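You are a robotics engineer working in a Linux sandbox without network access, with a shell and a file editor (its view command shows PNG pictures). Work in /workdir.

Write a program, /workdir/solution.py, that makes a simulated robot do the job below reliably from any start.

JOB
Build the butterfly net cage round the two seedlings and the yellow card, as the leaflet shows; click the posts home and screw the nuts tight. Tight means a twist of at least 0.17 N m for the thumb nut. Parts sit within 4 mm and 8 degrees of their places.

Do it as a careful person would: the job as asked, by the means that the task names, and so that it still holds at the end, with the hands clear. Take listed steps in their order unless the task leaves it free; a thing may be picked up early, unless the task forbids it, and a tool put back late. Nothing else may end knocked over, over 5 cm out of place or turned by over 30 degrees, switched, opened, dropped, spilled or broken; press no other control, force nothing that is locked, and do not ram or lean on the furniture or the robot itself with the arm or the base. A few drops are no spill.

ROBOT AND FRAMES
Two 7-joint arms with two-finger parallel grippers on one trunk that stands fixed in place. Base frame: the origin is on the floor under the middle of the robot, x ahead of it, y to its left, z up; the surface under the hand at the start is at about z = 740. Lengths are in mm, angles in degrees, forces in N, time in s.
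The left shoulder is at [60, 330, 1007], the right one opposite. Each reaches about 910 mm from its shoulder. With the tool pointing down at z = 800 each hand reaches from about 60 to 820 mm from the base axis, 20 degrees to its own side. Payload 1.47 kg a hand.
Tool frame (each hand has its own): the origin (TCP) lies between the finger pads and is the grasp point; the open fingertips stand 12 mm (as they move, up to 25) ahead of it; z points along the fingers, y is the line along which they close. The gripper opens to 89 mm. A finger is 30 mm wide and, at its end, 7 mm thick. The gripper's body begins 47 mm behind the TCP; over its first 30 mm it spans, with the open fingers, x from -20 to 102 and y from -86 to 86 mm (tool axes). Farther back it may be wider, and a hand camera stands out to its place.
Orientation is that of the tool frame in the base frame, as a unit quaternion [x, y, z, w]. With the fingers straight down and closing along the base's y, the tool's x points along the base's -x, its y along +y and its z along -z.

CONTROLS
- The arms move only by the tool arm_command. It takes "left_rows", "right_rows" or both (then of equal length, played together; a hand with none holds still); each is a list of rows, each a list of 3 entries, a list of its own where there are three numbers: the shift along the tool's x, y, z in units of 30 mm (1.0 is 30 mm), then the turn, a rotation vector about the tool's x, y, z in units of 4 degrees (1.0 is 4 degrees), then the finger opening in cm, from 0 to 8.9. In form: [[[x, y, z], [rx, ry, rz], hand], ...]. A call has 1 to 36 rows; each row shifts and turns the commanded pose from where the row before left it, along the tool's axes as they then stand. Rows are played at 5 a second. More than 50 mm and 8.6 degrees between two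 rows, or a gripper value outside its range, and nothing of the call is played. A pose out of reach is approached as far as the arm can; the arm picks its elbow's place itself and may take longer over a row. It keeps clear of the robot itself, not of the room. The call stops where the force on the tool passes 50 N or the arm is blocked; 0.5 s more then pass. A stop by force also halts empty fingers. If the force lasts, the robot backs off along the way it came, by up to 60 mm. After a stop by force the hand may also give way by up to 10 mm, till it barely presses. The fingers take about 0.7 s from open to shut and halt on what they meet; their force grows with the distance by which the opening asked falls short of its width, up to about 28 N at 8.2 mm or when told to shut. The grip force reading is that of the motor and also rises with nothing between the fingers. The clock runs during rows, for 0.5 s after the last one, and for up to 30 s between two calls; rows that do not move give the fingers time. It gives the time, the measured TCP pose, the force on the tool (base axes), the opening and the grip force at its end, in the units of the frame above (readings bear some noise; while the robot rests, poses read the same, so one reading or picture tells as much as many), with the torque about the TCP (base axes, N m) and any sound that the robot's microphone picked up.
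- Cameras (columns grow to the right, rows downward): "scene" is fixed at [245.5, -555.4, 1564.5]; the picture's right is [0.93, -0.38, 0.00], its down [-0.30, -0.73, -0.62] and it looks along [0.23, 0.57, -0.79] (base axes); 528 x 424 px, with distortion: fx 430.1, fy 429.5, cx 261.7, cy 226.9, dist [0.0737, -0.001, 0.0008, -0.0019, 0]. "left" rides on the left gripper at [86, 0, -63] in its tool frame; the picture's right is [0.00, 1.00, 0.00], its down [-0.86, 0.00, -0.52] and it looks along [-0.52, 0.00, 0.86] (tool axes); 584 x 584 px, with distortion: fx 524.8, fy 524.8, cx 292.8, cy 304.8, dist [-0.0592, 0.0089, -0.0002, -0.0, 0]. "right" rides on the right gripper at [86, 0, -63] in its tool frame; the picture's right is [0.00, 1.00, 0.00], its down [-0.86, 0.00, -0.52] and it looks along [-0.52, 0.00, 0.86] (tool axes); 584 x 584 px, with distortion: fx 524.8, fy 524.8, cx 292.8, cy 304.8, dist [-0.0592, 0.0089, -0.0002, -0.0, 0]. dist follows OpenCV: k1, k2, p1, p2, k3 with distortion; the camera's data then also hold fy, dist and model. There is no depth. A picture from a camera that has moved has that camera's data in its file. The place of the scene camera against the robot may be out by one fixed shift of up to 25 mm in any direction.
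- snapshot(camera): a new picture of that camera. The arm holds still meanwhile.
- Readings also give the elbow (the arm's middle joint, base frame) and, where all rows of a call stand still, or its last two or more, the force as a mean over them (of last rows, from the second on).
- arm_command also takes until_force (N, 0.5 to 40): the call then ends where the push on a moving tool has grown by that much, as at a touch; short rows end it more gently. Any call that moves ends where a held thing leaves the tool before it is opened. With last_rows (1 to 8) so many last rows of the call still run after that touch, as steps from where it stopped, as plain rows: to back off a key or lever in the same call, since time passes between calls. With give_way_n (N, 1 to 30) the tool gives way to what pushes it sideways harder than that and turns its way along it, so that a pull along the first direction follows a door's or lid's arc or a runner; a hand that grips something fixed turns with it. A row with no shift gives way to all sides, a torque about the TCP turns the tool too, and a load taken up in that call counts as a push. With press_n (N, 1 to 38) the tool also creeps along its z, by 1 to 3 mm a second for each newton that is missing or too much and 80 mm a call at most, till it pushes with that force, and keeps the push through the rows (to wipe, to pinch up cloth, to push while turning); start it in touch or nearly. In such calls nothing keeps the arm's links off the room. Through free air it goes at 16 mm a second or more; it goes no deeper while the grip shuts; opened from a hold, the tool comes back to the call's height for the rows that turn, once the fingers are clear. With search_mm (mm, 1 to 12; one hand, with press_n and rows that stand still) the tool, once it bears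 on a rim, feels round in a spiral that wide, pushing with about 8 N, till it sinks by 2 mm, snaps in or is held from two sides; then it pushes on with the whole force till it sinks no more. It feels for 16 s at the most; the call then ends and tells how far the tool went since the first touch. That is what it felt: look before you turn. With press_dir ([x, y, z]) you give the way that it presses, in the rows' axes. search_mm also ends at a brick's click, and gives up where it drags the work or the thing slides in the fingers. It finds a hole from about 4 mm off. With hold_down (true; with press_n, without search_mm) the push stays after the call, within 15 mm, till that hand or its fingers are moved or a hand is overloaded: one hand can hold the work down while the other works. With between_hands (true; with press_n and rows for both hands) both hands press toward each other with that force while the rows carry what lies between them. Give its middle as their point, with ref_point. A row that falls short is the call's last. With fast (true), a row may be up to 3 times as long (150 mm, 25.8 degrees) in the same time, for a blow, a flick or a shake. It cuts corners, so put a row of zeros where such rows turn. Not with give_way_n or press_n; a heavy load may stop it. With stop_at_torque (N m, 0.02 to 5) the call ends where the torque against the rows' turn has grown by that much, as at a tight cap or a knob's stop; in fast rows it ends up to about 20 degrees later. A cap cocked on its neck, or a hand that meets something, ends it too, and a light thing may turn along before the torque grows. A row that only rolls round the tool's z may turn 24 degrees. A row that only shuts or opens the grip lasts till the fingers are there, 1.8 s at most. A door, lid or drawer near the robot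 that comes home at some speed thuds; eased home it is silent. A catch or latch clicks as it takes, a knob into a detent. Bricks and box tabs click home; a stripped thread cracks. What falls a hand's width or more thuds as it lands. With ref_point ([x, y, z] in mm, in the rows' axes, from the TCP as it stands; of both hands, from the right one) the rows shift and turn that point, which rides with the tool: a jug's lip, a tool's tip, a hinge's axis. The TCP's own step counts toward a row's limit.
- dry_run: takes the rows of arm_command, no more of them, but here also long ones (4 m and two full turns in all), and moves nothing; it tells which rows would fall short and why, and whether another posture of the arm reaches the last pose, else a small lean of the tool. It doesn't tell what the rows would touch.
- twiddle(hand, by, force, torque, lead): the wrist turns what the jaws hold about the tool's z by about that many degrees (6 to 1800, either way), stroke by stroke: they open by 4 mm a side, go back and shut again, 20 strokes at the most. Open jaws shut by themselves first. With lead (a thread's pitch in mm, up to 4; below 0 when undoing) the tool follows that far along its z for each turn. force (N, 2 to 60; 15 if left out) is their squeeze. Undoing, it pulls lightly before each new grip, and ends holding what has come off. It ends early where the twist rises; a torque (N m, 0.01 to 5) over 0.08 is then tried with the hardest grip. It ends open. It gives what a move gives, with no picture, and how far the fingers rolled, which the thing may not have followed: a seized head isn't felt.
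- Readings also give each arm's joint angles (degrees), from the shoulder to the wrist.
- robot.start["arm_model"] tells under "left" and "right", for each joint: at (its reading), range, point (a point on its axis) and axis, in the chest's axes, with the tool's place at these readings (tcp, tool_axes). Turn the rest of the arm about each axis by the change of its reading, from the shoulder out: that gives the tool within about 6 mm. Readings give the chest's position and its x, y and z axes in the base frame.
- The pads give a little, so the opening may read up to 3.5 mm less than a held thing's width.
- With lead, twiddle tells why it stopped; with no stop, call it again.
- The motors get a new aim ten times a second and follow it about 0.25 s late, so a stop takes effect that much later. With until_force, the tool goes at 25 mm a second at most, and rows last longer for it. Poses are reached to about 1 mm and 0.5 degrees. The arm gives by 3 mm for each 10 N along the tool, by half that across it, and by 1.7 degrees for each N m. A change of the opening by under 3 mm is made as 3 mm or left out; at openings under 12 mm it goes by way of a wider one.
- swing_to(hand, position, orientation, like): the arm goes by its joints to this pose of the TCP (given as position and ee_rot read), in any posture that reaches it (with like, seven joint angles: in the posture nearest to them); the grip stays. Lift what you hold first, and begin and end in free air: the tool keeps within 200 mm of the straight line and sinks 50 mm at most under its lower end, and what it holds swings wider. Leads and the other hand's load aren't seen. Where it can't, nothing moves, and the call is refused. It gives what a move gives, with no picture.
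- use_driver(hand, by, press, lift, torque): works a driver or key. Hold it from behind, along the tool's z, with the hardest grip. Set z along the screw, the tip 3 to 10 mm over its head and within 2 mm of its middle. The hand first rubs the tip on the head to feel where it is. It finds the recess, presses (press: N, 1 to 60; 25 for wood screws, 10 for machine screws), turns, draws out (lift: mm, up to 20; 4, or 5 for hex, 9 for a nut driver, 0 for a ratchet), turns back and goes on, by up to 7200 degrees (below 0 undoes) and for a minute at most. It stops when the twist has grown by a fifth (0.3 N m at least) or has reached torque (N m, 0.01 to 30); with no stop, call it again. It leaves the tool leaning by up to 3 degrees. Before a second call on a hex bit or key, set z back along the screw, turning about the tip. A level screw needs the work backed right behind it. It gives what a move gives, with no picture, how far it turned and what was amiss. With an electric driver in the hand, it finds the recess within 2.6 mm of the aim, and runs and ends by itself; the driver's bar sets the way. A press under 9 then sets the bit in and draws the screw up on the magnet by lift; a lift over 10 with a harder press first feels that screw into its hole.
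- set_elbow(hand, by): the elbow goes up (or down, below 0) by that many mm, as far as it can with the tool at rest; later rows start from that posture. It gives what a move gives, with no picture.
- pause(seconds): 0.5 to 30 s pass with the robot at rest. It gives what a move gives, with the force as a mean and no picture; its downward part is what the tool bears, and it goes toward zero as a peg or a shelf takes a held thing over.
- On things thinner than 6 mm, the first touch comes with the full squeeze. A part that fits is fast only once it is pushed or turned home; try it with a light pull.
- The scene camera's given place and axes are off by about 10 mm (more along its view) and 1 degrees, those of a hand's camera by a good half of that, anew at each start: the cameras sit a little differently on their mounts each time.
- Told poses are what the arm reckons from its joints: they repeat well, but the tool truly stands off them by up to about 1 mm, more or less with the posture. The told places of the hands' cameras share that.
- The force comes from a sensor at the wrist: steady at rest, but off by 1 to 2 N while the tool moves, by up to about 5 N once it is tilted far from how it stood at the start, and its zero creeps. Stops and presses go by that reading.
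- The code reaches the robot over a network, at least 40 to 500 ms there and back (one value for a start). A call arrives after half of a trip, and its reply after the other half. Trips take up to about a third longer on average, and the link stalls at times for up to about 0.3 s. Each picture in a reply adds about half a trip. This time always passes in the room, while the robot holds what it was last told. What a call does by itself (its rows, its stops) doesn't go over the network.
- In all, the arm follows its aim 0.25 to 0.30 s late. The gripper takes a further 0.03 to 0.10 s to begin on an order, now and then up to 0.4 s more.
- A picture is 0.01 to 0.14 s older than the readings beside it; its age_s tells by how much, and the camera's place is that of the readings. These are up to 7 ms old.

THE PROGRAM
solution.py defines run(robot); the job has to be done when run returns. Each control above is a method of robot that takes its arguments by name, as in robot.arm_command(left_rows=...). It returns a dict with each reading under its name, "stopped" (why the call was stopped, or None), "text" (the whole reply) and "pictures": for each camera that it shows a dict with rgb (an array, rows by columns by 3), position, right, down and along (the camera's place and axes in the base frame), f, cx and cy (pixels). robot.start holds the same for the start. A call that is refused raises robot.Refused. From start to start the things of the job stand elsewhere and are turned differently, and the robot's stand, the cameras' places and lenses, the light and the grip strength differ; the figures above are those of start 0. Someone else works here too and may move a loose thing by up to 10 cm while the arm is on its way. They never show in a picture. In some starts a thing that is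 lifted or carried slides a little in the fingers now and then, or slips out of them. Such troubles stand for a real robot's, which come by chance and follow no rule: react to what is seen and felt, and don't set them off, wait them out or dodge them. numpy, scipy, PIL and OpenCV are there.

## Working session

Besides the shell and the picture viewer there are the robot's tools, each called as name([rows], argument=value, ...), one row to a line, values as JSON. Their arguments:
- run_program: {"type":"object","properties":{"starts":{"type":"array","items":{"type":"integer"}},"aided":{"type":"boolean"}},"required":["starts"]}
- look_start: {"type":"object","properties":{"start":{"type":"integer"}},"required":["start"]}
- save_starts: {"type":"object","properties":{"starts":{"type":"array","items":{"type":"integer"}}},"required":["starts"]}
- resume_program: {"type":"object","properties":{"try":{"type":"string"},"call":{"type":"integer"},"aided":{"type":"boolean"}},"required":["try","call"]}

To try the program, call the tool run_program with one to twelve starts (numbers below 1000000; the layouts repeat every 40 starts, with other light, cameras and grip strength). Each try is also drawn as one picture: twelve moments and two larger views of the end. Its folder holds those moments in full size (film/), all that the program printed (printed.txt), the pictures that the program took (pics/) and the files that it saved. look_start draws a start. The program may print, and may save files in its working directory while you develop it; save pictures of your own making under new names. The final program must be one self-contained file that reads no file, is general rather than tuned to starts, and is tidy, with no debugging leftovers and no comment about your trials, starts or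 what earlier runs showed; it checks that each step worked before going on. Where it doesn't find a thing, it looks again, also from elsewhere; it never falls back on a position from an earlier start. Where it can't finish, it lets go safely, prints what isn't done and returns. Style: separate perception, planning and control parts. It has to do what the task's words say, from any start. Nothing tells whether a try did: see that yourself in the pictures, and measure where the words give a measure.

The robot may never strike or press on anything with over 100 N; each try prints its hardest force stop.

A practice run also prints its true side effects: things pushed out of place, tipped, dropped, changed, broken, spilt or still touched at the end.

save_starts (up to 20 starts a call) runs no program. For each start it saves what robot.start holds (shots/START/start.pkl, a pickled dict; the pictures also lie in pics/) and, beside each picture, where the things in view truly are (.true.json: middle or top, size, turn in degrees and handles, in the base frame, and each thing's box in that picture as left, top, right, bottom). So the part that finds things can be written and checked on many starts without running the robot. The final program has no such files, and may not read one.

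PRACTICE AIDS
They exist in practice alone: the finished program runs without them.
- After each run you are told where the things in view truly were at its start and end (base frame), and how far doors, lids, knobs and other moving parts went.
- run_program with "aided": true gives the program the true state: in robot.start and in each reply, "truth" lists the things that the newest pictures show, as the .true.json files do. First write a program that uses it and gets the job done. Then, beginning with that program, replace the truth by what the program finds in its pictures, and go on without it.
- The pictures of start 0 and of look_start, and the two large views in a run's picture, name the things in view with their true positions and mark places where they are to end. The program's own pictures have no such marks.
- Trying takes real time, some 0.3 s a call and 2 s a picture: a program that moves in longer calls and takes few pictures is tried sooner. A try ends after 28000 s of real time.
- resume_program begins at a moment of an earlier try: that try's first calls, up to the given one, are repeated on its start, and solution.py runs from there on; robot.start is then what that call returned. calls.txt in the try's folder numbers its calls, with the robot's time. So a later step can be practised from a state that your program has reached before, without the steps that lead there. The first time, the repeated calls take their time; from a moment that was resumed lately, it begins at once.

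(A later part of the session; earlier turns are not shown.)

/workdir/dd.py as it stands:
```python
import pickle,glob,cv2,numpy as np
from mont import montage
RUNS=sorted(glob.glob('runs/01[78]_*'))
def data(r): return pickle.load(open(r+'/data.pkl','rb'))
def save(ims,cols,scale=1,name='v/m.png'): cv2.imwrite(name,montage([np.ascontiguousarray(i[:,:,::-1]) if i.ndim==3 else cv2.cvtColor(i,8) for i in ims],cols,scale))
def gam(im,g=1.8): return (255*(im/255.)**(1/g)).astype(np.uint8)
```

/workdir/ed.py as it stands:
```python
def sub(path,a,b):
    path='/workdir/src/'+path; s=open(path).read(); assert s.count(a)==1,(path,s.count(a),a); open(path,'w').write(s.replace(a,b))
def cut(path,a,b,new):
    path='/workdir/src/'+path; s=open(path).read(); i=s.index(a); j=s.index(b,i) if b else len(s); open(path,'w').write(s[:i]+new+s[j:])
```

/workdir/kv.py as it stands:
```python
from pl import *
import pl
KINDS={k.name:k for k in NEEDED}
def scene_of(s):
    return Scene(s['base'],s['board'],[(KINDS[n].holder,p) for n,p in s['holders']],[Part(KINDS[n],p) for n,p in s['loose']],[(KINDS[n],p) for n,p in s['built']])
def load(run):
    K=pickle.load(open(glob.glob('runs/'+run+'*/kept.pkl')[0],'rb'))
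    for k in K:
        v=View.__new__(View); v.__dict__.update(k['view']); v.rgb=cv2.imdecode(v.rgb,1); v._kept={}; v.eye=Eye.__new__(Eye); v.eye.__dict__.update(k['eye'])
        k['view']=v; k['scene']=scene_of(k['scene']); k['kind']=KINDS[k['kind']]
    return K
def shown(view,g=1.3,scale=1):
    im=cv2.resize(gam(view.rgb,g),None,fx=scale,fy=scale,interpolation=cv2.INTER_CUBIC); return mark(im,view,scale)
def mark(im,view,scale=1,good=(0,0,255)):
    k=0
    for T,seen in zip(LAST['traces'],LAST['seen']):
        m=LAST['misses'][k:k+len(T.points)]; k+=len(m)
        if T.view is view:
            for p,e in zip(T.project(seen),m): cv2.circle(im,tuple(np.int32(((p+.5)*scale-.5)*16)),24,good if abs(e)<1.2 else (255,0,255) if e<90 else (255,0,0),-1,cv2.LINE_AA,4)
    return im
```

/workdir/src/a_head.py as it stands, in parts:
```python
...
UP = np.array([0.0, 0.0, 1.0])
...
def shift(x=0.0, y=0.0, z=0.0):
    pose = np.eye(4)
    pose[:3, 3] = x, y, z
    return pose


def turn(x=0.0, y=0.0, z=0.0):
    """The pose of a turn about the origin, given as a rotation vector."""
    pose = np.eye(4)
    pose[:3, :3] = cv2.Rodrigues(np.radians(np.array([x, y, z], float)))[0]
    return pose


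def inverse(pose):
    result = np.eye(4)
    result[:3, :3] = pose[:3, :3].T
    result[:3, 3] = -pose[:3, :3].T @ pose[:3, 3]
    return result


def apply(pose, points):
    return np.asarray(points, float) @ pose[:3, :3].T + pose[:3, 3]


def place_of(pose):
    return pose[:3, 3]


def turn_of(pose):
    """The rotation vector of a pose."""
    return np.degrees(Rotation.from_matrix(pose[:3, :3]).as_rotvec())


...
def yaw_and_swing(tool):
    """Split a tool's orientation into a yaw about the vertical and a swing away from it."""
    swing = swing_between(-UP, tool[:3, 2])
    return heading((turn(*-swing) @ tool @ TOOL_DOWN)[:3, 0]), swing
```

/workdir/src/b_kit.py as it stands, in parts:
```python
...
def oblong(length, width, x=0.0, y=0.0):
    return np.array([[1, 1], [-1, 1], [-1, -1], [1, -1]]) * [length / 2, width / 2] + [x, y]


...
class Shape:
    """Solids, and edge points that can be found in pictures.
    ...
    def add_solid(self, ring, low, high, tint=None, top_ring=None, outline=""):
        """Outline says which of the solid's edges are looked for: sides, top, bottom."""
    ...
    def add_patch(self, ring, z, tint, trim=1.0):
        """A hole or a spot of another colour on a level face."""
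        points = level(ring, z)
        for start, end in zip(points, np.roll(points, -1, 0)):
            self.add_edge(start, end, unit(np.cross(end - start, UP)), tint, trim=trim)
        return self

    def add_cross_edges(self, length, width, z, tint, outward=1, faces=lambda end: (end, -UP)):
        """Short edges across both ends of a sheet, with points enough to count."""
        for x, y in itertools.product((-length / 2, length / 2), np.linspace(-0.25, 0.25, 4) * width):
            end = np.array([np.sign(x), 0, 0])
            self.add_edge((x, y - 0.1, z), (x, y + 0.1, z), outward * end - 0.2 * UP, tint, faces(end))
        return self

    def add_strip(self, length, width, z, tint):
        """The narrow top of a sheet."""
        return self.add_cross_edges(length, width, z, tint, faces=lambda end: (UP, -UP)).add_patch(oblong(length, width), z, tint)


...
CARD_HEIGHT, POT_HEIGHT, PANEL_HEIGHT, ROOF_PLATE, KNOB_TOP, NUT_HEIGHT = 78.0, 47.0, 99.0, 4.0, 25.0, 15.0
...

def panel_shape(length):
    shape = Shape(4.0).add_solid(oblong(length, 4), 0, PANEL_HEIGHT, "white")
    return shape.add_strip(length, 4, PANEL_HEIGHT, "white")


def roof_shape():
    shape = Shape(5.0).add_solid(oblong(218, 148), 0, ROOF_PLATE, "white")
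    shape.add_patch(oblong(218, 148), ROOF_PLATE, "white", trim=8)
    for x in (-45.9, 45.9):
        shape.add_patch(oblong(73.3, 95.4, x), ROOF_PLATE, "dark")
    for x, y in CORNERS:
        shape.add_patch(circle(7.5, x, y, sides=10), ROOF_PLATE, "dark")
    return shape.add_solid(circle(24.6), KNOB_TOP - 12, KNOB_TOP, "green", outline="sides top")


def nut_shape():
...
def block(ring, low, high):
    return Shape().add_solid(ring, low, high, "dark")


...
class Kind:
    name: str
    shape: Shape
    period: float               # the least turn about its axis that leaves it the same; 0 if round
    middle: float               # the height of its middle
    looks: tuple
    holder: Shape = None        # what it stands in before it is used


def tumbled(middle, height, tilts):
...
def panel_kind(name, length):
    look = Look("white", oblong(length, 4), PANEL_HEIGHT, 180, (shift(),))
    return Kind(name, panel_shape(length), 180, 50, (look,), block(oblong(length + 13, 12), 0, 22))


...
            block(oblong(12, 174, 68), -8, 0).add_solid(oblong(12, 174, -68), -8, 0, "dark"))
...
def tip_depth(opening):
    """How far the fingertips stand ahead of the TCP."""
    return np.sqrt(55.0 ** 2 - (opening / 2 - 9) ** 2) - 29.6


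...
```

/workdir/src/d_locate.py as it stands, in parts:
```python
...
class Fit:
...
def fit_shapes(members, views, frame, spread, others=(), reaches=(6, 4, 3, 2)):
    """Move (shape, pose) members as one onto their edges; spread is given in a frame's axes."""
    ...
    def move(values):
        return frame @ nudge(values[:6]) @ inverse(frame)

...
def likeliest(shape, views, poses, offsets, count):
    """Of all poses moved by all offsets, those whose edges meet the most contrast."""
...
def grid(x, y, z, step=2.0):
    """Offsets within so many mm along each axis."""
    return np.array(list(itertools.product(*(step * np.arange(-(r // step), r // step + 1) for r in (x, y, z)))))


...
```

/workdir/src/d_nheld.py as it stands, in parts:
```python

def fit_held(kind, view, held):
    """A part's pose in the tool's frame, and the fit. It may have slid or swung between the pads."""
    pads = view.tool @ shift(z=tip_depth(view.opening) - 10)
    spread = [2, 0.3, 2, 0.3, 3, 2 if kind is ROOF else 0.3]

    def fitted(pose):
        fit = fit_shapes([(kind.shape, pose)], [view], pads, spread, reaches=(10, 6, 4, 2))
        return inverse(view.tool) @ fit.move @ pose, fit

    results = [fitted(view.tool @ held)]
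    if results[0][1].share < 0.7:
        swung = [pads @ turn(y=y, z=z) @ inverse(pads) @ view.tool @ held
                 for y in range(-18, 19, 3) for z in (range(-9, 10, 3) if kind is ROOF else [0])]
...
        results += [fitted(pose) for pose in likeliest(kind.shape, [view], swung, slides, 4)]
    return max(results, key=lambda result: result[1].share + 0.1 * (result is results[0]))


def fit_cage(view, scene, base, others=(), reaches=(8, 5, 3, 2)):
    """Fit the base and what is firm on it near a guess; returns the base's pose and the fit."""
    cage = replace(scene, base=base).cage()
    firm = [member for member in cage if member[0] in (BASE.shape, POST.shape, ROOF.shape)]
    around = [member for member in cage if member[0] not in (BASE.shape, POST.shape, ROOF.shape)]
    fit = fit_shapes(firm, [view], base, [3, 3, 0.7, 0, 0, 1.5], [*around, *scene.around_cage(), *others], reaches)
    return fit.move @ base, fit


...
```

View /workdir/v/m.png

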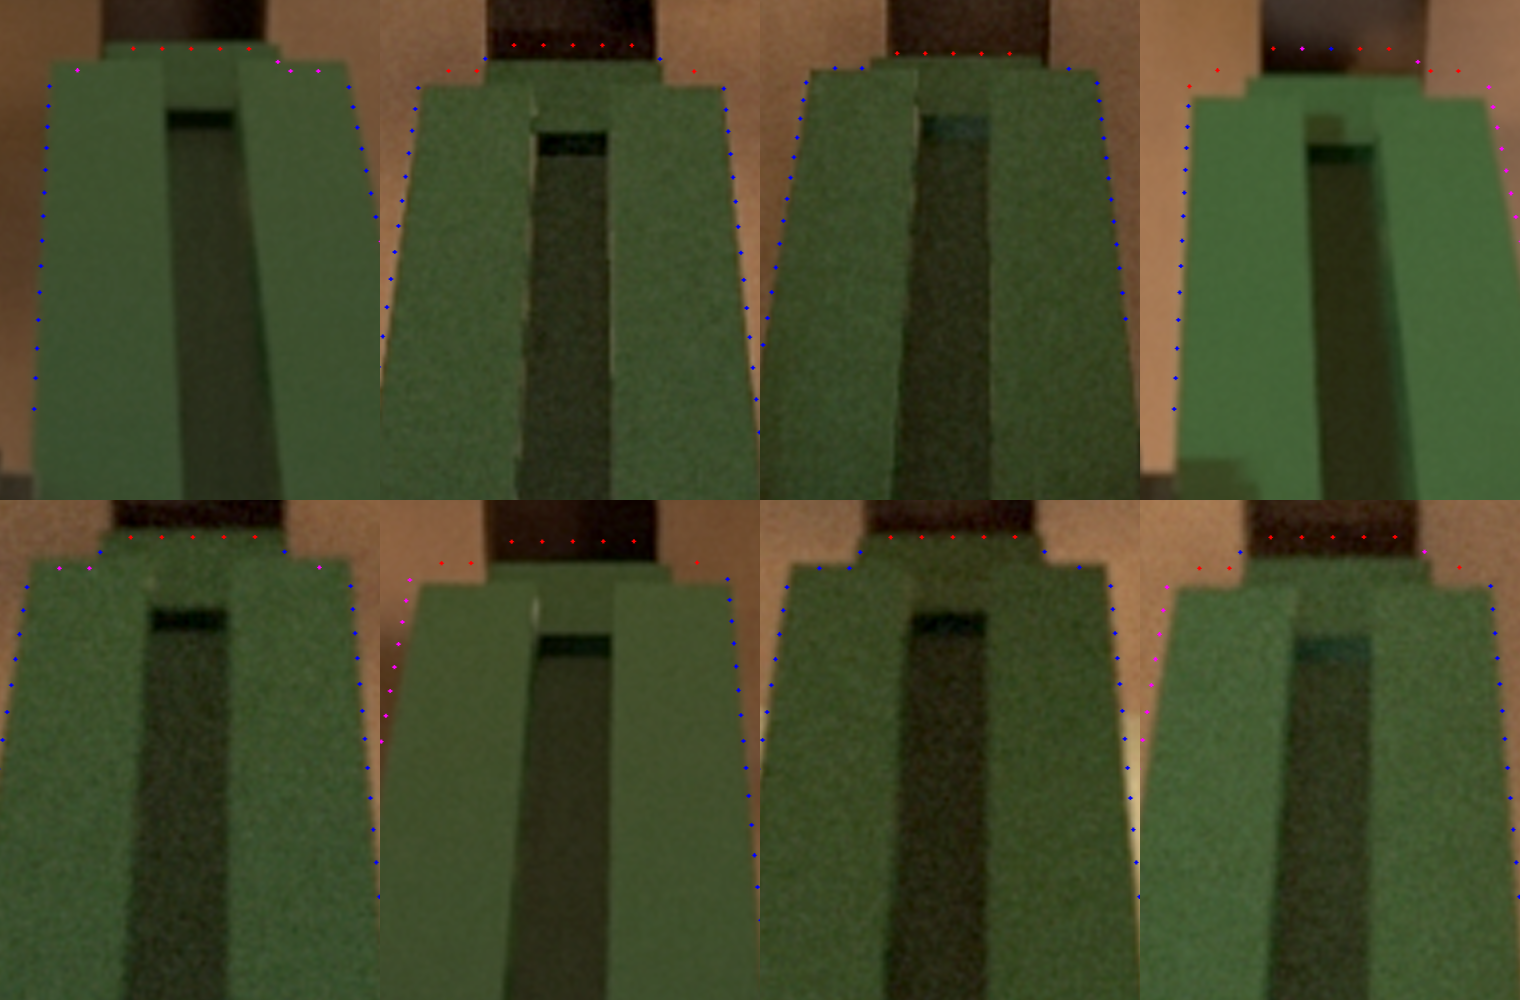

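```bash
cd /workdir && python3 - <<'EOF'
from ed import *
cut('b_kit.py','def panel_shape','def roof_shape','''def panel_shape(length):
    shape = Shape(4.0).add_solid(oblong(length, 4), 0, PANEL_HEIGHT, "white")
    return shape.add_strip(length, 4, PANEL_HEIGHT, "white")


def held_panel_shape(length):
    """A panel as the hand that holds it sees it: edge on, with the seams of its frame."""
    shape = Shape(4.0).add_solid(oblong(length, 4), 0, PANEL_HEIGHT, "white", outline="sides")
    shape.add_patch(oblong(length, 4), PANEL_HEIGHT, "white").add_cross_edges(length + 1, 4, 0, "white")
    for outward in (1, -1):
        shape.add_cross_edges(length - 17.2 + 0.4 * outward, 4, PANEL_HEIGHT, "dark", outward, lambda end: (UP, -UP))
    return shape


''')
sub('b_kit.py','''    holder: Shape = None        # what it stands in before it is used
''','''    holder: Shape = None        # what it stands in before it is used
    held_shape: Shape = None    # its shape from close by, if more of it shows then
''')
sub('b_kit.py','block(oblong(length + 13, 12), 0, 22))','block(oblong(length + 13, 12), 0, 22),\n                held_panel_shape(length))')
cut('d_nheld.py','def fit_held','def fit_cage','''def fit_held(kind, view, held):
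    """A part's pose in the tool's frame, and the fit. It may have slid or swung between the pads."""
    shape, pads = kind.held_shape or kind.shape, view.tool @ shift(z=tip_depth(view.opening) - 10)
    spread = [1, 0.3, 1, 0.3, 2, 2 if kind is ROOF else 0.3]

    def fitted(pose):
        fit = fit_shapes([(shape, pose)], [view], pads, spread, reaches=(10, 6, 4, 2))
        return inverse(view.tool) @ fit.move @ pose, fit

    results = [fitted(view.tool @ held)]
    if results[0][1].share < 0.85:
        swung = [pads @ turn(y=y, z=z) @ inverse(pads) @ view.tool @ held
                 for y in range(-18, 19, 3) for z in (range(-9, 10, 3) if kind is ROOF else [0])]
        slides = grid(6, 0, 14, 1.5) @ view.tool[:3, :3].T
        results += [fitted(pose) for pose in likeliest(shape, [view], swung, slides, 4)]
    return max(results, key=lambda result: result[1].share + 0.1 * (result is results[0]))


''')
EOF
cat > t13.py <<'EOF'
from kv import *
ims=[]
for r in sys.argv[2:]:
  for rr in sorted(glob.glob('runs/'+r+'*')):
    K=load(rr[5:]+'/..'*0) if 0 else load(rr[5:])
    for k in [k for k in K if k['tag']=='hover' and sys.argv[1] in k['kind'].name]:
        v=k['view']; kind=k['kind']; h,f=fit_held(kind,v,k['held']); D=h@inverse(k['held'])
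        print(rr[5:],k['call'],kind.name,'foot',apply(h,[0,0,0])-apply(k['held'],[0,0,0]),'turn',turn_of(D),round(f.share,2),round(f.matched),'lean',round(np.linalg.norm(yaw_and_swing(v.tool)[1])))
        fit_shapes([(kind.held_shape or kind.shape,v.tool@h)],[v],v.tool,[.001]*6,reaches=(2,)); im=shown(v,scale=1.5); ims.append(im[:,348:528] if kind.period==180 and kind is not ROOF else im[300:,200:676] if kind is not ROOF else im)
save(ims[:16],8 if ims[0].shape[1]<200 else 4,0.8 if ims[0].shape[1]<500 else .45)
EOF
sed -i "s#glob.glob('runs/'+run+'\*/kept.pkl')\[0\]#sorted(glob.glob('runs/'+run+'*/kept.pkl'))[0]#" kv.py
python3 t13.py card 021; python3 t13.py nut 021;  python3 t13.py seed 021; python3 t13.py roof 020 021; python3 t13.py panel 021
```

```text
021_start0 95 yellow card foot [2.75 0.01 0.13] turn [0.03 1.8  0.01] 0.73 21 lean 0
021_start1 120 yellow card foot [ 2.23 -0.11  0.18] turn [ 0.12  1.47 -0.02] 1.0 24 lean 0
021_start14 89 yellow card foot [2.47 0.11 0.26] turn [-0.06  1.6  -0.  ] 0.75 17 lean 0
021_start22 92 yellow card foot [ 2.97 -0.2   0.28] turn [ 0.14  1.95 -0.04] 0.74 18 lean 1
021_start29 93 yellow card foot [2.09 0.07 0.12] turn [-0.03  1.41  0.02] 0.81 21 lean 0
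021_start6 94 yellow card foot [3.38 0.07 0.38] turn [-0.01  2.26  0.08] 0.68 18 lean 0
021_start0 189 thumb nut foot [-0.28  0.01  0.2 ] turn [-0.    0.65 -0.  ] 0.74 21 lean 0
021_start0 544 thumb nut foot [ 0.22 -0.05 -0.38] turn [ 0.02  0.2  -0.  ] 0.65 22 lean 0
021_start0 578 thumb nut foot [-0.05  0.04 -0.26] turn [-0.  -0.1 -0. ] 0.66 22 lean 0
021_start0 613 thumb nut foot [-0.09 -0.01  0.06] turn [ 0.01  0.61 -0.  ] 0.51 17 lean 0
021_start0 737 thumb nut foot [ 0.15 -0.04  0.48] turn [-0.    0.58  0.  ] 0.66 20 lean 0
021_start0 125 seedling foot [ 0.83 -0.02 -0.4 ] turn [ 0.02  1.34 -0.  ] 0.73 31 lean 0
021_start0 151 seedling foot [ 0.82  0.03 -0.48] turn [ 0.01  0.5  -0.  ] 0.86 34 lean 0
021_start14 122 seedling foot [0.71 0.03 0.08] turn [-0.03  0.89 -0.  ] 0.79 26 lean 0
021_start14 180 seedling foot [-0.46  0.09 -0.14] turn [-0.04  0.12 -0.  ] 0.71 23 lean 0
021_start22 130 seedling foot [0.15 0.11 0.17] turn [-0.03  0.17 -0.  ] 0.78 29 lean 0
021_start22 160 seedling foot [ 0.37  0.02 -0.45] turn [-0.    0.27  0.  ] 0.74 30 lean 0
021_start29 122 seedling foot [-0.35 -0.06 -0.32] turn [ 0.   -0.15  0.  ] 0.6 26 lean 0
021_start29 154 seedling foot [-0.18 -0.08 -0.  ] turn [-0.01  0.24  0.  ] 0.72 13 lean 45
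021_start29 181 seedling foot [0.05 0.1  0.17] turn [-0.03  0.14 -0.  ] 0.66 21 lean 0
021_start6 128 seedling foot [ 0.05  0.01 -0.07] turn [0.   0.31 0.  ] 0.76 25 lean 0
021_start6 167 seedling foot [ 0.14 -0.18 -0.37] turn [ 0.07  0.13 -0.  ] 0.71 30 lean 0
020_start6 503 roof foot [-0.63 -0.16  0.19] turn [ 0.04 -0.66 -0.1 ] 0.86 82 lean 15
020_start6 532 roof foot [-0.28  0.06  6.05] turn [-0.28 -0.01 -3.31] 0.86 107 lean 0
020_start6 546 roof foot [-0.26  0.25  4.36] turn [-0.49 -0.32 -3.51] 0.84 99 lean 0
020_start6 560 roof foot [-0.23  0.32  3.11] turn [-0.6  -0.41 -3.43] 0.89 101 lean 0
021_start0 506 roof foot [ 0.19 -0.17  0.37] turn [-0.02 -0.25  0.1 ] 0.89 82 lean 0
021_start6 455 roof foot [ 0.61  0.33 -0.82] turn [-0.22  0.58  0.02] 0.84 82 lean 0
021_start0 330 short panel foot [ 1.32  0.09 -0.27] turn [-0.05  0.64  0.06] 0.87 35 lean 0
021_start0 367 short panel foot [ 2.15  0.02 -0.02] turn [-0.01  0.76  0.08] 0.85 34 lean 0
021_start0 397 long panel foot [ 3.05 -0.06  0.65] turn [ 0.02  1.05 -0.01] 0.89 37 lean 0
021_start0 427 long panel foot [ 1.79 -0.06  0.26] turn [0.03 0.9  0.03] 0.83 34 lean 1
021_start14 343 short panel foot [ 0.92 -0.35  0.11] turn [ 0.19  0.38 -0.13] 0.79 29 lean 0
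021_start14 366 short panel foot [ 1.46 -0.56  0.46] turn [ 0.3   0.32 -0.07] 0.75 28 lean 0
021_start29 342 short panel foot [ 1.97  0.17 -0.04] turn [-0.1   0.85  0.05] 0.9 37 lean 0
021_start6 333 short panel foot [ 1.4  -0.04  0.17] turn [0.04 0.44 0.03] 0.73 31 lean 0
021_start6 366 short panel foot [ 1.33  0.18 -1.5 ] turn [-0.07 -0.11  0.16] 0.86 37 lean 0
021_start6 395 long panel foot [ 1.62 -0.01  0.4 ] turn [0.04 0.76 0.06] 0.91 37 lean 8
021_start6 423 long panel foot [ 1.71  0.09 -1.72] turn [-0.01 -0.    0.15] 0.72 31 lean 0
```

View /workdir/v/m.png

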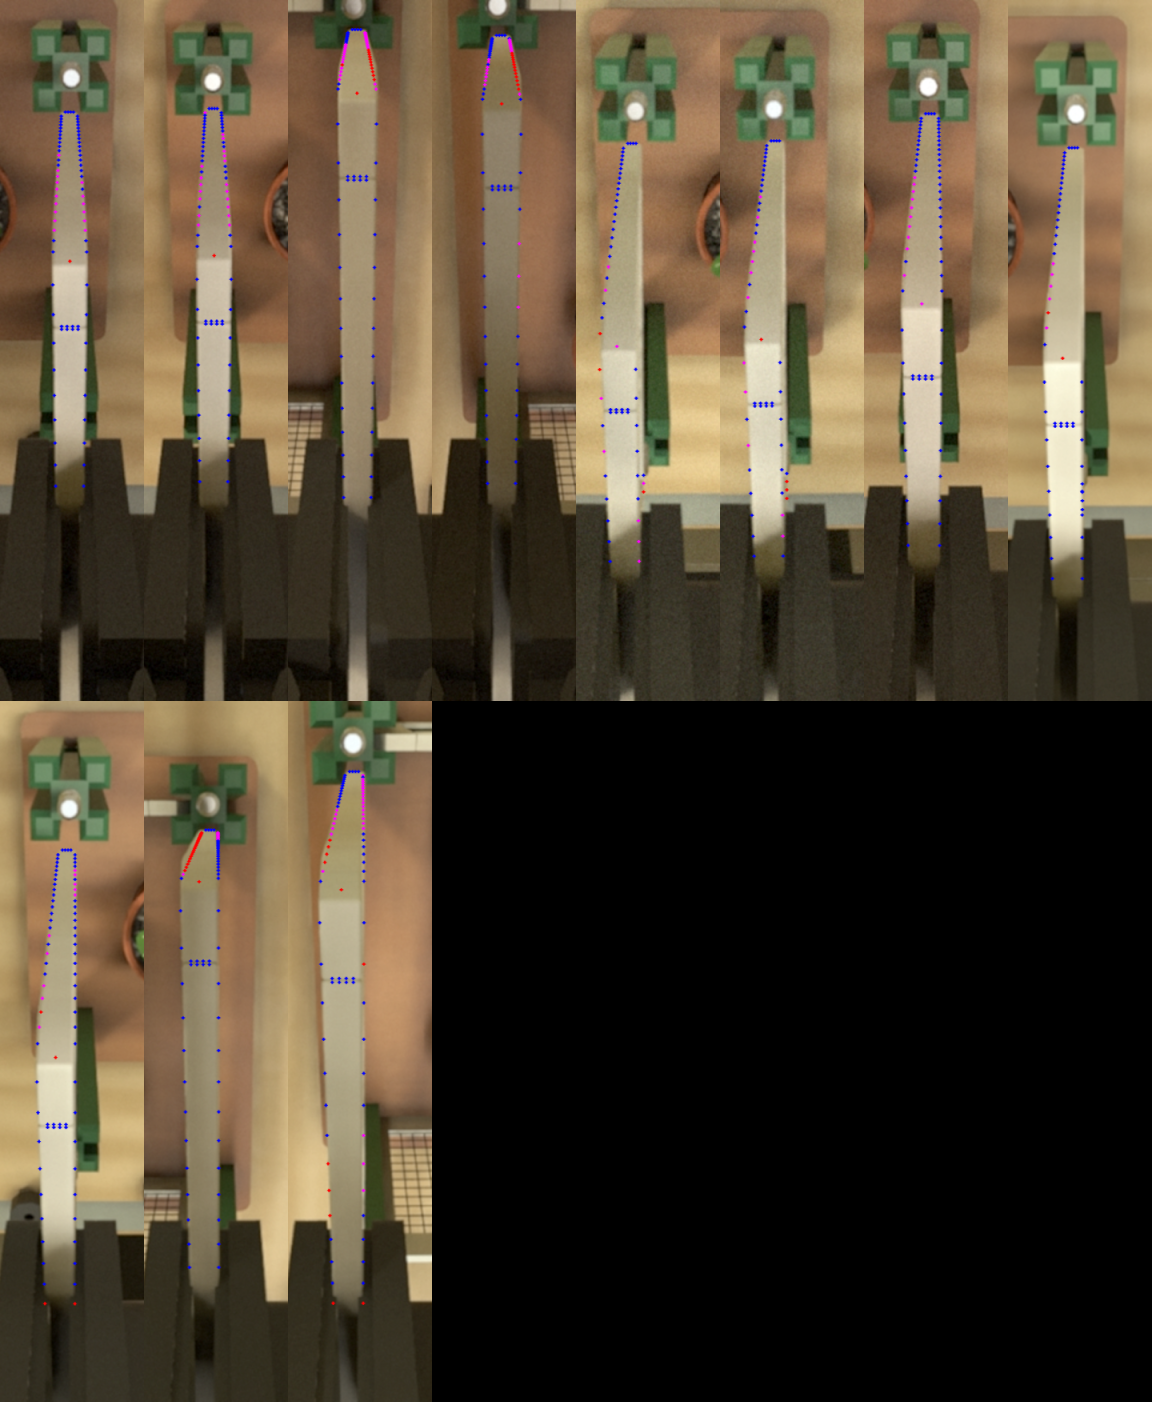

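```bash
cd /workdir && cat > t14.py <<'EOF'
from kv import *
import pl
H=[k for r in sorted(glob.glob('runs/021*')) for k in load(r[5:]) if k['tag']=='hover']
def hp(length,top,bot):
    s=Shape(4.0).add_solid(oblong(length+5,4),bot,99-top,'white',outline='sides').add_solid(oblong(length+5,4),99-top,99,'white',oblong(length,4),outline='sides')
    s.add_patch(oblong(length,4),99,'white').add_cross_edges(length+5,4,bot,'white')
    for o in (1,-1): s.add_cross_edges(length-17.2+0.4*o,4,99,'dark',o,lambda end:(UP,-UP))
    return s
for top,bot in ((5,0),(5,5),(8,0),(8,4),(8,8),(11,4)):
    out={}
    for k in H:
        if 'panel' in k['kind'].name:
            kind=replace(k['kind'],held_shape=hp(103 if k['kind'] is SHORT_PANEL else 173,top,bot)); v=k['view']
            pads=v.tool@shift(z=15); f=fit_shapes([(kind.held_shape,v.tool@k['held'])],[v],pads,[1,.3,1,.3,2,.3],reaches=(10,6,4,2)); h=inverse(v.tool)@f.move@v.tool@k['held']
            out.setdefault(kind.name,[]).append([*(place_of(h)-place_of(k['held'])),turn_of(h@inverse(k['held']))[1],f.share])
    for n,o in out.items(): print(top,bot,n,np.mean(o,0),np.std(o,0))
EOF
python3 t14.py
```

```text
5 0 short panel [-0.66 -0.01 -0.15 -0.5   0.94] [0.43 0.21 0.23 0.19 0.05]
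5 0 long panel [-0.03  0.1  -0.08 -0.27  0.9 ] [0.61 0.12 0.2  0.26 0.11]
5 5 short panel [ 0.29  0.06 -0.03 -0.04  0.95] [0.35 0.2  0.25 0.14 0.05]
5 5 long panel [ 0.21  0.09 -0.02 -0.15  0.89] [0.56 0.13 0.21 0.22 0.12]
8 0 short panel [-0.66 -0.01 -0.14 -0.5   0.94] [0.43 0.21 0.22 0.19 0.05]
8 0 long panel [-0.03  0.1  -0.08 -0.27  0.89] [0.61 0.12 0.2  0.26 0.12]
8 4 short panel [ 0.1   0.04 -0.06 -0.13  0.94] [0.36 0.19 0.24 0.15 0.05]
8 4 long panel [ 0.16  0.09 -0.03 -0.17  0.9 ] [0.57 0.13 0.21 0.23 0.11]
8 8 short panel [0.91 0.09 0.04 0.26 0.95] [0.31 0.19 0.25 0.12 0.04]
8 8 long panel [ 0.37  0.06  0.02 -0.07  0.89] [0.55 0.12 0.21 0.2  0.14]
11 4 short panel [ 0.09  0.04 -0.05 -0.13  0.94] [0.36 0.2  0.23 0.15 0.05]
11 4 long panel [ 0.16  0.08 -0.03 -0.17  0.89] [0.57 0.11 0.21 0.23 0.13]
```

```bash
cd /workdir && wc -l src/*.py && cat src/a_head.py src/b_kit.py
```

```text
  102 src/a_head.py
  292 src/b_kit.py
   69 src/c_0scene.py
  229 src/c_edges.py
   87 src/d_locate.py
  125 src/d_mfind.py
   44 src/d_nheld.py
   60 src/dev_collect.py
   33 src/dev_tail.py
  253 src/e_plan.py
  128 src/f_control.py
  432 src/g_job.py
 1854 total
"""Build the butterfly net cage round the two seedlings and the yellow card.

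The file has six parts: geometry, the kit (shapes and seats), perception (hand cameras),
planning (grasps and paths), control (arms) and the job (the leaflet's steps).
Lengths are in mm, angles in degrees, forces in N. A pose is a 4 x 4 matrix.
"""
import itertools
from dataclasses import dataclass, field, replace
from functools import cached_property, lru_cache

import cv2
import numpy as np
from scipy import ndimage
from scipy.spatial.transform import Rotation


# ======================================================================================
# Geometry
# ======================================================================================

LAST, DEBUG = {}, False  # dev
UP = np.array([0.0, 0.0, 1.0])
TOOL_DOWN = np.diag([-1.0, 1.0, -1.0, 1.0])


def shift(x=0.0, y=0.0, z=0.0):
    pose = np.eye(4)
    pose[:3, 3] = x, y, z
    return pose


def turn(x=0.0, y=0.0, z=0.0):
    """The pose of a turn about the origin, given as a rotation vector."""
    pose = np.eye(4)
    pose[:3, :3] = cv2.Rodrigues(np.radians(np.array([x, y, z], float)))[0]
    return pose


def inverse(pose):
    result = np.eye(4)
    result[:3, :3] = pose[:3, :3].T
    result[:3, 3] = -pose[:3, :3].T @ pose[:3, 3]
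    return result


def apply(pose, points):
    return np.asarray(points, float) @ pose[:3, :3].T + pose[:3, 3]


def place_of(pose):
    return pose[:3, 3]


def turn_of(pose):
    """The rotation vector of a pose."""
    return np.degrees(Rotation.from_matrix(pose[:3, :3]).as_rotvec())


def turned_about(point, rotation, pose):
    """The pose after a turn (rotation vector) about a point."""
    return shift(*point) @ turn(*rotation) @ shift(*-np.asarray(point, float)) @ pose


def heading(vector):
    return np.degrees(np.arctan2(vector[1], vector[0]))


def angle_between(first, second):
    return np.degrees(np.arctan2(np.linalg.norm(np.cross(first, second)), np.dot(first, second)))


def tilt_of(pose):
    return angle_between(pose[:3, 2], UP)


def wrapped(angle, period=360.0):
    return (angle + period / 2) % period - period / 2


def unit(vectors):
    return vectors / np.maximum(np.linalg.norm(vectors, axis=-1, keepdims=True), 1e-9)


def distance(first, second):
    """How far apart the origins of two poses are."""
    return float(np.linalg.norm(place_of(first) - place_of(second)))


def swing_between(first, second):
    """The rotation vector of the shortest turn from one direction to another."""
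    return unit(np.cross(first, second)) * angle_between(first, second)


def attitude(yaw, lean=0.0):
    """A tool pointing down. At yaw 180 its camera is on the +x side; a lean below 0 raises it."""
    return turn(z=yaw) @ turn(y=-lean) @ TOOL_DOWN


def yaw_and_swing(tool):
    """Split a tool's orientation into a yaw about the vertical and a swing away from it."""
    swing = swing_between(-UP, tool[:3, 2])
    return heading((turn(*-swing) @ tool @ TOOL_DOWN)[:3, 0]), swing


# ======================================================================================
# The kit: shapes of the parts and of the hand, and the parts' seats on the base
# ======================================================================================

def oblong(length, width, x=0.0, y=0.0):
    return np.array([[1, 1], [-1, 1], [-1, -1], [1, -1]]) * [length / 2, width / 2] + [x, y]


def circle(diameter, x=0.0, y=0.0, sides=20):
    angles = np.arange(sides) * 2 * np.pi / sides
    return np.column_stack([np.cos(angles), np.sin(angles)]) * diameter / 2 + [x, y]


def level(ring, z):
    return np.column_stack([ring, np.full(len(ring), float(z))])


class Solid:
    """A convex prism or frustum along z. One without a tint is in the way, but hides nothing."""

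    def __init__(self, ring, low, high, tint=None, top_ring=None):
        self.tint = tint
        self.bottom, self.top = level(ring, low), level(ring if top_ring is None else top_ring, high)
        self.corners = np.vstack([self.bottom, self.top])
        self.sides = unit(np.cross(np.roll(self.bottom, -1, 0) - self.bottom, self.top - self.bottom))
        self.planes = np.vstack([np.column_stack([self.sides, -np.sum(self.sides * self.bottom, 1)]),
                                 [0, 0, 1, -high], [0, 0, -1, low]])

    def skin(self, spacing):
        """Points all over the surface."""
        def between(first, second):
            count = int(np.ceil(np.linalg.norm(first - second, axis=-1).max() / spacing)) + 1
            return np.linspace(first, second, count).reshape(-1, 3)

        faces = []
        for i in range(len(self.sides)):
            count = int(np.ceil(max(np.linalg.norm(ring[i - 1] - ring[i])
                                    for ring in (self.bottom, self.top)) / spacing)) + 1
            low, high = (np.linspace(ring[i - 1], ring[i], count) for ring in (self.bottom, self.top))
            faces += [between(low, high), between(low, self.bottom.mean(0) + 0 * low),
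                      between(high, self.top.mean(0) + 0 * high)]
        points = np.vstack(faces)
        return points[np.unique(np.round(points / (0.5 * spacing)), axis=0, return_index=True)[1]]


class Shape:
    """Solids, and edge points that can be found in pictures.

    An edge point shows when just one of its two faces looks at the camera. Its tint names the
    mix of colours that is higher on the inner side of the edge.
    """

    def __init__(self, spacing=4.0):
        self.spacing = spacing
        self.solids = []
        self.edges = np.zeros((0, 5, 3))      # point, tangent, outward, first face, second face
        self.tints = np.zeros(0, dtype=object)
        self.owners = np.zeros(0, dtype=int)

    @cached_property
    def box(self):
        corners = np.vstack([solid.corners for solid in self.solids])
        low, high = corners.min(0), corners.max(0)
        return Solid(oblong(*(high - low)[:2], *(high + low)[:2] / 2), low[2], high[2])

    @cached_property
    def skin(self):
        return np.vstack([solid.skin(3.0 if np.ptp(solid.corners, axis=0).max() < 50 else 7.0)
                          for solid in self.solids])

    def add_edge(self, start, end, outward, tint, faces=(UP, -UP), owner=-1, trim=1.0):
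        start, end = np.asarray(start, float), np.asarray(end, float)
        length = np.linalg.norm(end - start)
        count = max(1, int(round(length / self.spacing)))
        trim = min(trim, length / 4)
        tangent = (end - start) / length
        steps = trim + (np.arange(count) + 0.5) / count * (length - 2 * trim)
        rows = [[start + step * tangent, tangent, outward, *faces] for step in steps]
        self.edges = np.concatenate([self.edges, np.array(rows, float)])
        self.tints = np.concatenate([self.tints, [tint] * count])
        self.owners = np.concatenate([self.owners, [owner] * count])

    def add_solid(self, ring, low, high, tint=None, top_ring=None, outline=""):
        """Outline says which of the solid's edges are looked for: sides, top, bottom."""
        solid = Solid(ring, low, high, tint, top_ring)
        for i, side in enumerate(solid.sides):
            j = (i + 1) % len(solid.sides)
            for name, start, end, other in (("sides", solid.bottom[j], solid.top[j], solid.sides[j]),
                                            ("top", solid.top[i], solid.top[j], UP),
                                            ("bottom", solid.bottom[i], solid.bottom[j], -UP)):
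                if name in outline:
                    self.add_edge(start, end, side + other, tint, (side, other), len(self.solids))
        self.solids.append(solid)
        return self

    def add_patch(self, ring, z, tint, trim=1.0):
        """A hole or a spot of another colour on a level face."""
        points = level(ring, z)
        for start, end in zip(points, np.roll(points, -1, 0)):
            self.add_edge(start, end, unit(np.cross(end - start, UP)), tint, trim=trim)
        return self

    def add_cross_edges(self, length, width, z, tint, outward=1, faces=lambda end: (end, -UP)):
        """Short edges across both ends of a sheet, with points enough to count."""
        for x, y in itertools.product((-length / 2, length / 2), np.linspace(-0.25, 0.25, 4) * width):
            end = np.array([np.sign(x), 0, 0])
            self.add_edge((x, y - 0.1, z), (x, y + 0.1, z), outward * end - 0.2 * UP, tint, faces(end))
        return self

    def add_strip(self, length, width, z, tint):
        """The narrow top of a sheet."""
        return self.add_cross_edges(length, width, z, tint, faces=lambda end: (UP, -UP)).add_patch(oblong(length, width), z, tint)


ALL_EDGES = "sides top bottom"
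CORNERS = [(x, y) for x in (-95.0, 95.0) for y in (-60.0, 60.0)]
BASE_HEIGHT, BOARD_HEIGHT = 18.0, 10.0
SINK = 13.0                       # depth of the slot and the recesses
PEG, POST_BODY, STUD = 11.5, 100.0, 15.5
CARD_HEIGHT, POT_HEIGHT, PANEL_HEIGHT, ROOF_PLATE, KNOB_TOP, NUT_HEIGHT = 78.0, 47.0, 99.0, 4.0, 25.0, 15.0


def base_shape():
    """Origin in the middle of the top face, x along the long side. Parts have theirs at the foot."""
    shape = Shape(4.0).add_solid(oblong(230, 160), -BASE_HEIGHT, 0, "dark")
    top = level(oblong(230, 160), 0)
    for start, end in zip(top, np.roll(top, -1, 0)):
        side = unit(np.cross(end - start, UP))
        shape.add_edge(start, end, side, "dark", (UP, side), 0, trim=10)
        shape.add_edge(start, end, side, "light", (UP, 0.15 * UP - side), 0, trim=10)
    shape.spacing = 3.0
    for x, y in CORNERS:
        shape.add_patch(oblong(14.4, 14.4, x, y), 0, "dark")
    for x in (-47, 47):
        shape.add_patch(circle(40.7, x, sides=36), 0, "dark")
    return shape.add_patch(oblong(3.9, 46), 0, "dark")


def card_shape():
    shape = Shape(3.0).add_solid(oblong(45, 3), 9, CARD_HEIGHT, "yellow", outline="sides")
    shape.add_solid(oblong(37, 3), 0, 9, "yellow", oblong(45, 3))
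    return shape.add_cross_edges(45, 3, 9, "yellow").add_strip(45, 3, CARD_HEIGHT, "bright")


def seedling_shape():
    shape = Shape(3.0)
    shape.add_solid(circle(34, sides=36), 0, POT_HEIGHT - 4, "clay", circle(48, sides=36), "sides bottom")
    shape.add_solid(circle(51, sides=36), POT_HEIGHT - 4, POT_HEIGHT, "clay", outline="top bottom")
    return shape.add_solid(circle(30, sides=12), 60, 88, None, circle(58, sides=12))


def post_shape():
    shape = Shape(3.0).add_solid(oblong(13.6, 13.6), 0, PEG, "green", outline="sides bottom")
    shape.add_solid(oblong(11, 11), PEG, PEG + POST_BODY, "green")
    for x, y in oblong(13.8, 13.8):
        shape.add_solid(oblong(8.2, 8.2, x, y), PEG, PEG + POST_BODY, "green", outline=ALL_EDGES)
    return shape.add_solid(circle(6, sides=12), PEG + POST_BODY, PEG + POST_BODY + STUD, "dark")


def panel_shape(length):
    shape = Shape(4.0).add_solid(oblong(length, 4), 0, PANEL_HEIGHT, "white")
    return shape.add_strip(length, 4, PANEL_HEIGHT, "white")


def held_panel_shape(length):
    """A panel as the hand that holds it sees it: edge on, with the seams of its frame."""
    shape = Shape(4.0).add_solid(oblong(length, 4), 0, PANEL_HEIGHT, "white", outline="sides")
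    shape.add_patch(oblong(length, 4), PANEL_HEIGHT, "white").add_cross_edges(length + 1, 4, 0, "white")
    for outward in (1, -1):
        shape.add_cross_edges(length - 17.2 + 0.4 * outward, 4, PANEL_HEIGHT, "dark", outward, lambda end: (UP, -UP))
    return shape


def roof_shape():
    shape = Shape(5.0).add_solid(oblong(218, 148), 0, ROOF_PLATE, "white")
    shape.add_patch(oblong(218, 148), ROOF_PLATE, "white", trim=8)
    for x in (-45.9, 45.9):
        shape.add_patch(oblong(73.3, 95.4, x), ROOF_PLATE, "dark")
    for x, y in CORNERS:
        shape.add_patch(circle(7.5, x, y, sides=10), ROOF_PLATE, "dark")
    return shape.add_solid(circle(24.6), KNOB_TOP - 12, KNOB_TOP, "green", outline="sides top")


def nut_shape():
    shape = Shape(2.0).add_solid(circle(14.6), 0, 4, "dark", outline="sides bottom")
    shape.add_solid(circle(24.3, sides=30), 4, NUT_HEIGHT, "dark", outline=ALL_EDGES)
    for z in (0, NUT_HEIGHT):
        shape.add_patch(circle(6.3, sides=12), z, "dark")
    return shape


def block(ring, low, high):
    return Shape().add_solid(ring, low, high, "dark")


@dataclass(frozen=True, eq=False)
class Look:
    """How a part that stands or lies in some way looks from above."""
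    mark: str                   # the colour that gives it away,
    outline: np.ndarray         # the area that has this colour
    height: float               # and that area's height over the ground
    period: float               # the least turn that leaves the outline the same; 0 if round
    poses: tuple                # the part's possible poses, from the ground under the outline
    hole: np.ndarray = None


@dataclass(frozen=True, eq=False)
class Kind:
    name: str
    shape: Shape
    period: float               # the least turn about its axis that leaves it the same; 0 if round
    middle: float               # the height of its middle
    looks: tuple
    holder: Shape = None        # what it stands in before it is used
    held_shape: Shape = None    # its shape from close by, if more of it shows then


def tumbled(middle, height, tilts):
    """Poses of a part that is tilted in any direction, with its middle at a height."""
    return tuple(shift(z=height) @ turn(z=yaw) @ turn(y=tilt) @ shift(z=-middle)
                 for tilt in tilts for yaw in range(0, 360, 30 if 0 < tilt < 180 else 360))


def panel_kind(name, length):
    look = Look("white", oblong(length, 4), PANEL_HEIGHT, 180, (shift(),))
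    return Kind(name, panel_shape(length), 180, 50, (look,), block(oblong(length + 13, 12), 0, 22),
                held_panel_shape(length))


BASE = Kind("base", base_shape(), 180, 0, (Look("wood", oblong(230, 160), BASE_HEIGHT, 180, (shift(z=BASE_HEIGHT),)),))
CARD = Kind("yellow card", card_shape(), 180, 39,
            (Look("yellow", oblong(45, 4), 55, 180, (shift(),)),), block(oblong(53, 11), 0, 22))
SEEDLING = Kind("seedling", seedling_shape(), 0, 26, (
    Look("clay", circle(52), POT_HEIGHT, 0, (shift(),), circle(44)),
    Look("clay", np.array([[23, 25], [-23, 17], [-23, -17], [23, -25]]), 22, 360,
         (shift(2, 0, 21) @ turn(y=80) @ shift(z=-26),))))
POST = Kind("corner post", post_shape(), 90, 62,
            (Look("green", oblong(22, 22), PEG + POST_BODY, 90, (shift(z=1),)),), block(oblong(25, 25), -1, 15))
SHORT_PANEL, LONG_PANEL = panel_kind("short panel", 103), panel_kind("long panel", 173)
ROOF = Kind("roof", roof_shape(), 180, 2, (Look("white", oblong(218, 148), 12, 180, (shift(z=8), shift()), oblong(165, 95)),),
            block(oblong(12, 174, 68), -8, 0).add_solid(oblong(12, 174, -68), -8, 0, "dark"))
NUT = Kind("thumb nut", nut_shape(), 0, 9,
           (Look("grey", circle(23), 11, 0, (shift(), *tumbled(9, 10, (25, 55, 90, 135, 180)))),))

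LEAFLET = [                     # what goes where on the base, in the order of the leaflet's steps
    (CARD, [shift(z=-SINK) @ turn(z=90)]),
    (SEEDLING, [shift(x, 0, -SINK) for x in (-47, 47)]),
    (POST, [shift(x, y, -PEG) for x, y in CORNERS]),
    (SHORT_PANEL, [shift(x) @ turn(z=90) for x in (-95, 95)]),
    (LONG_PANEL, [shift(0, y) for y in (-60, 60)]),
    (ROOF, [shift(z=POST_BODY)]),
    (NUT, [shift(x, y, POST_BODY + ROOF_PLATE) for x, y in CORNERS]),
]


def tip_depth(opening):
    """How far the fingertips stand ahead of the TCP."""
    return np.sqrt(55.0 ** 2 - (opening / 2 - 9) ** 2) - 29.6


@lru_cache(maxsize=None)
def hand_shape(opening):
    """The hand in the tool's frame, at an opening in whole mm."""
    shape, tip = Shape(), tip_depth(opening)
    for side in (1, -1):
        def across(length, inner, outer):
            return oblong(length, outer - inner, 0, side * (opening + inner + outer) / 2)

        shape.add_solid(across(32, 0, 7), tip - 4, tip, "dark", across(26, 0, 7))
        shape.add_solid(across(32, 0, 7), tip - 48, tip - 4, "dark")
        shape.add_solid(across(15, 7, 15), tip - 48, tip - 9, "dark")
        shape.add_solid(across(36, 0, 43), tip - 72, tip - 42, "dark", across(32, 0, 20))
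    shape.add_solid(oblong(36, 86 + opening), -77, -47)
    shape.add_solid(oblong(70, 94), -220, -47)
    shape.add_solid(oblong(70, 60, 68), -100, -47)
    return shape.add_solid(oblong(24, 60, -42), -125, -78)


def finger_outline(opening):
    """The edges of half-open fingers that the hand's own camera sees."""
    shape = Shape(1.0)
    for side in (1, -1):
        def point(x, y, z):
            return x, side * (opening / 2 + y), tip_depth(opening) + z

        shape.add_edge(point(15.45, 2, -2.2), point(15.45, 6.6, -2.2), UP, "dark", trim=0.5)
        shape.add_edge(point(15.95, 6.91, -6.66), point(15.95, 6.91, -17.66), (0, side, 0), "dark")
        shape.add_edge(point(5.5, 10.9, -9.31), point(5.5, 13.1, -9.31), UP, "dark", trim=0.5)
        shape.add_edge(point(7.23, 14.13, -14.66), point(7.23, 14.13, -32.66), (0, side, 0), "dark")
    return shape
```

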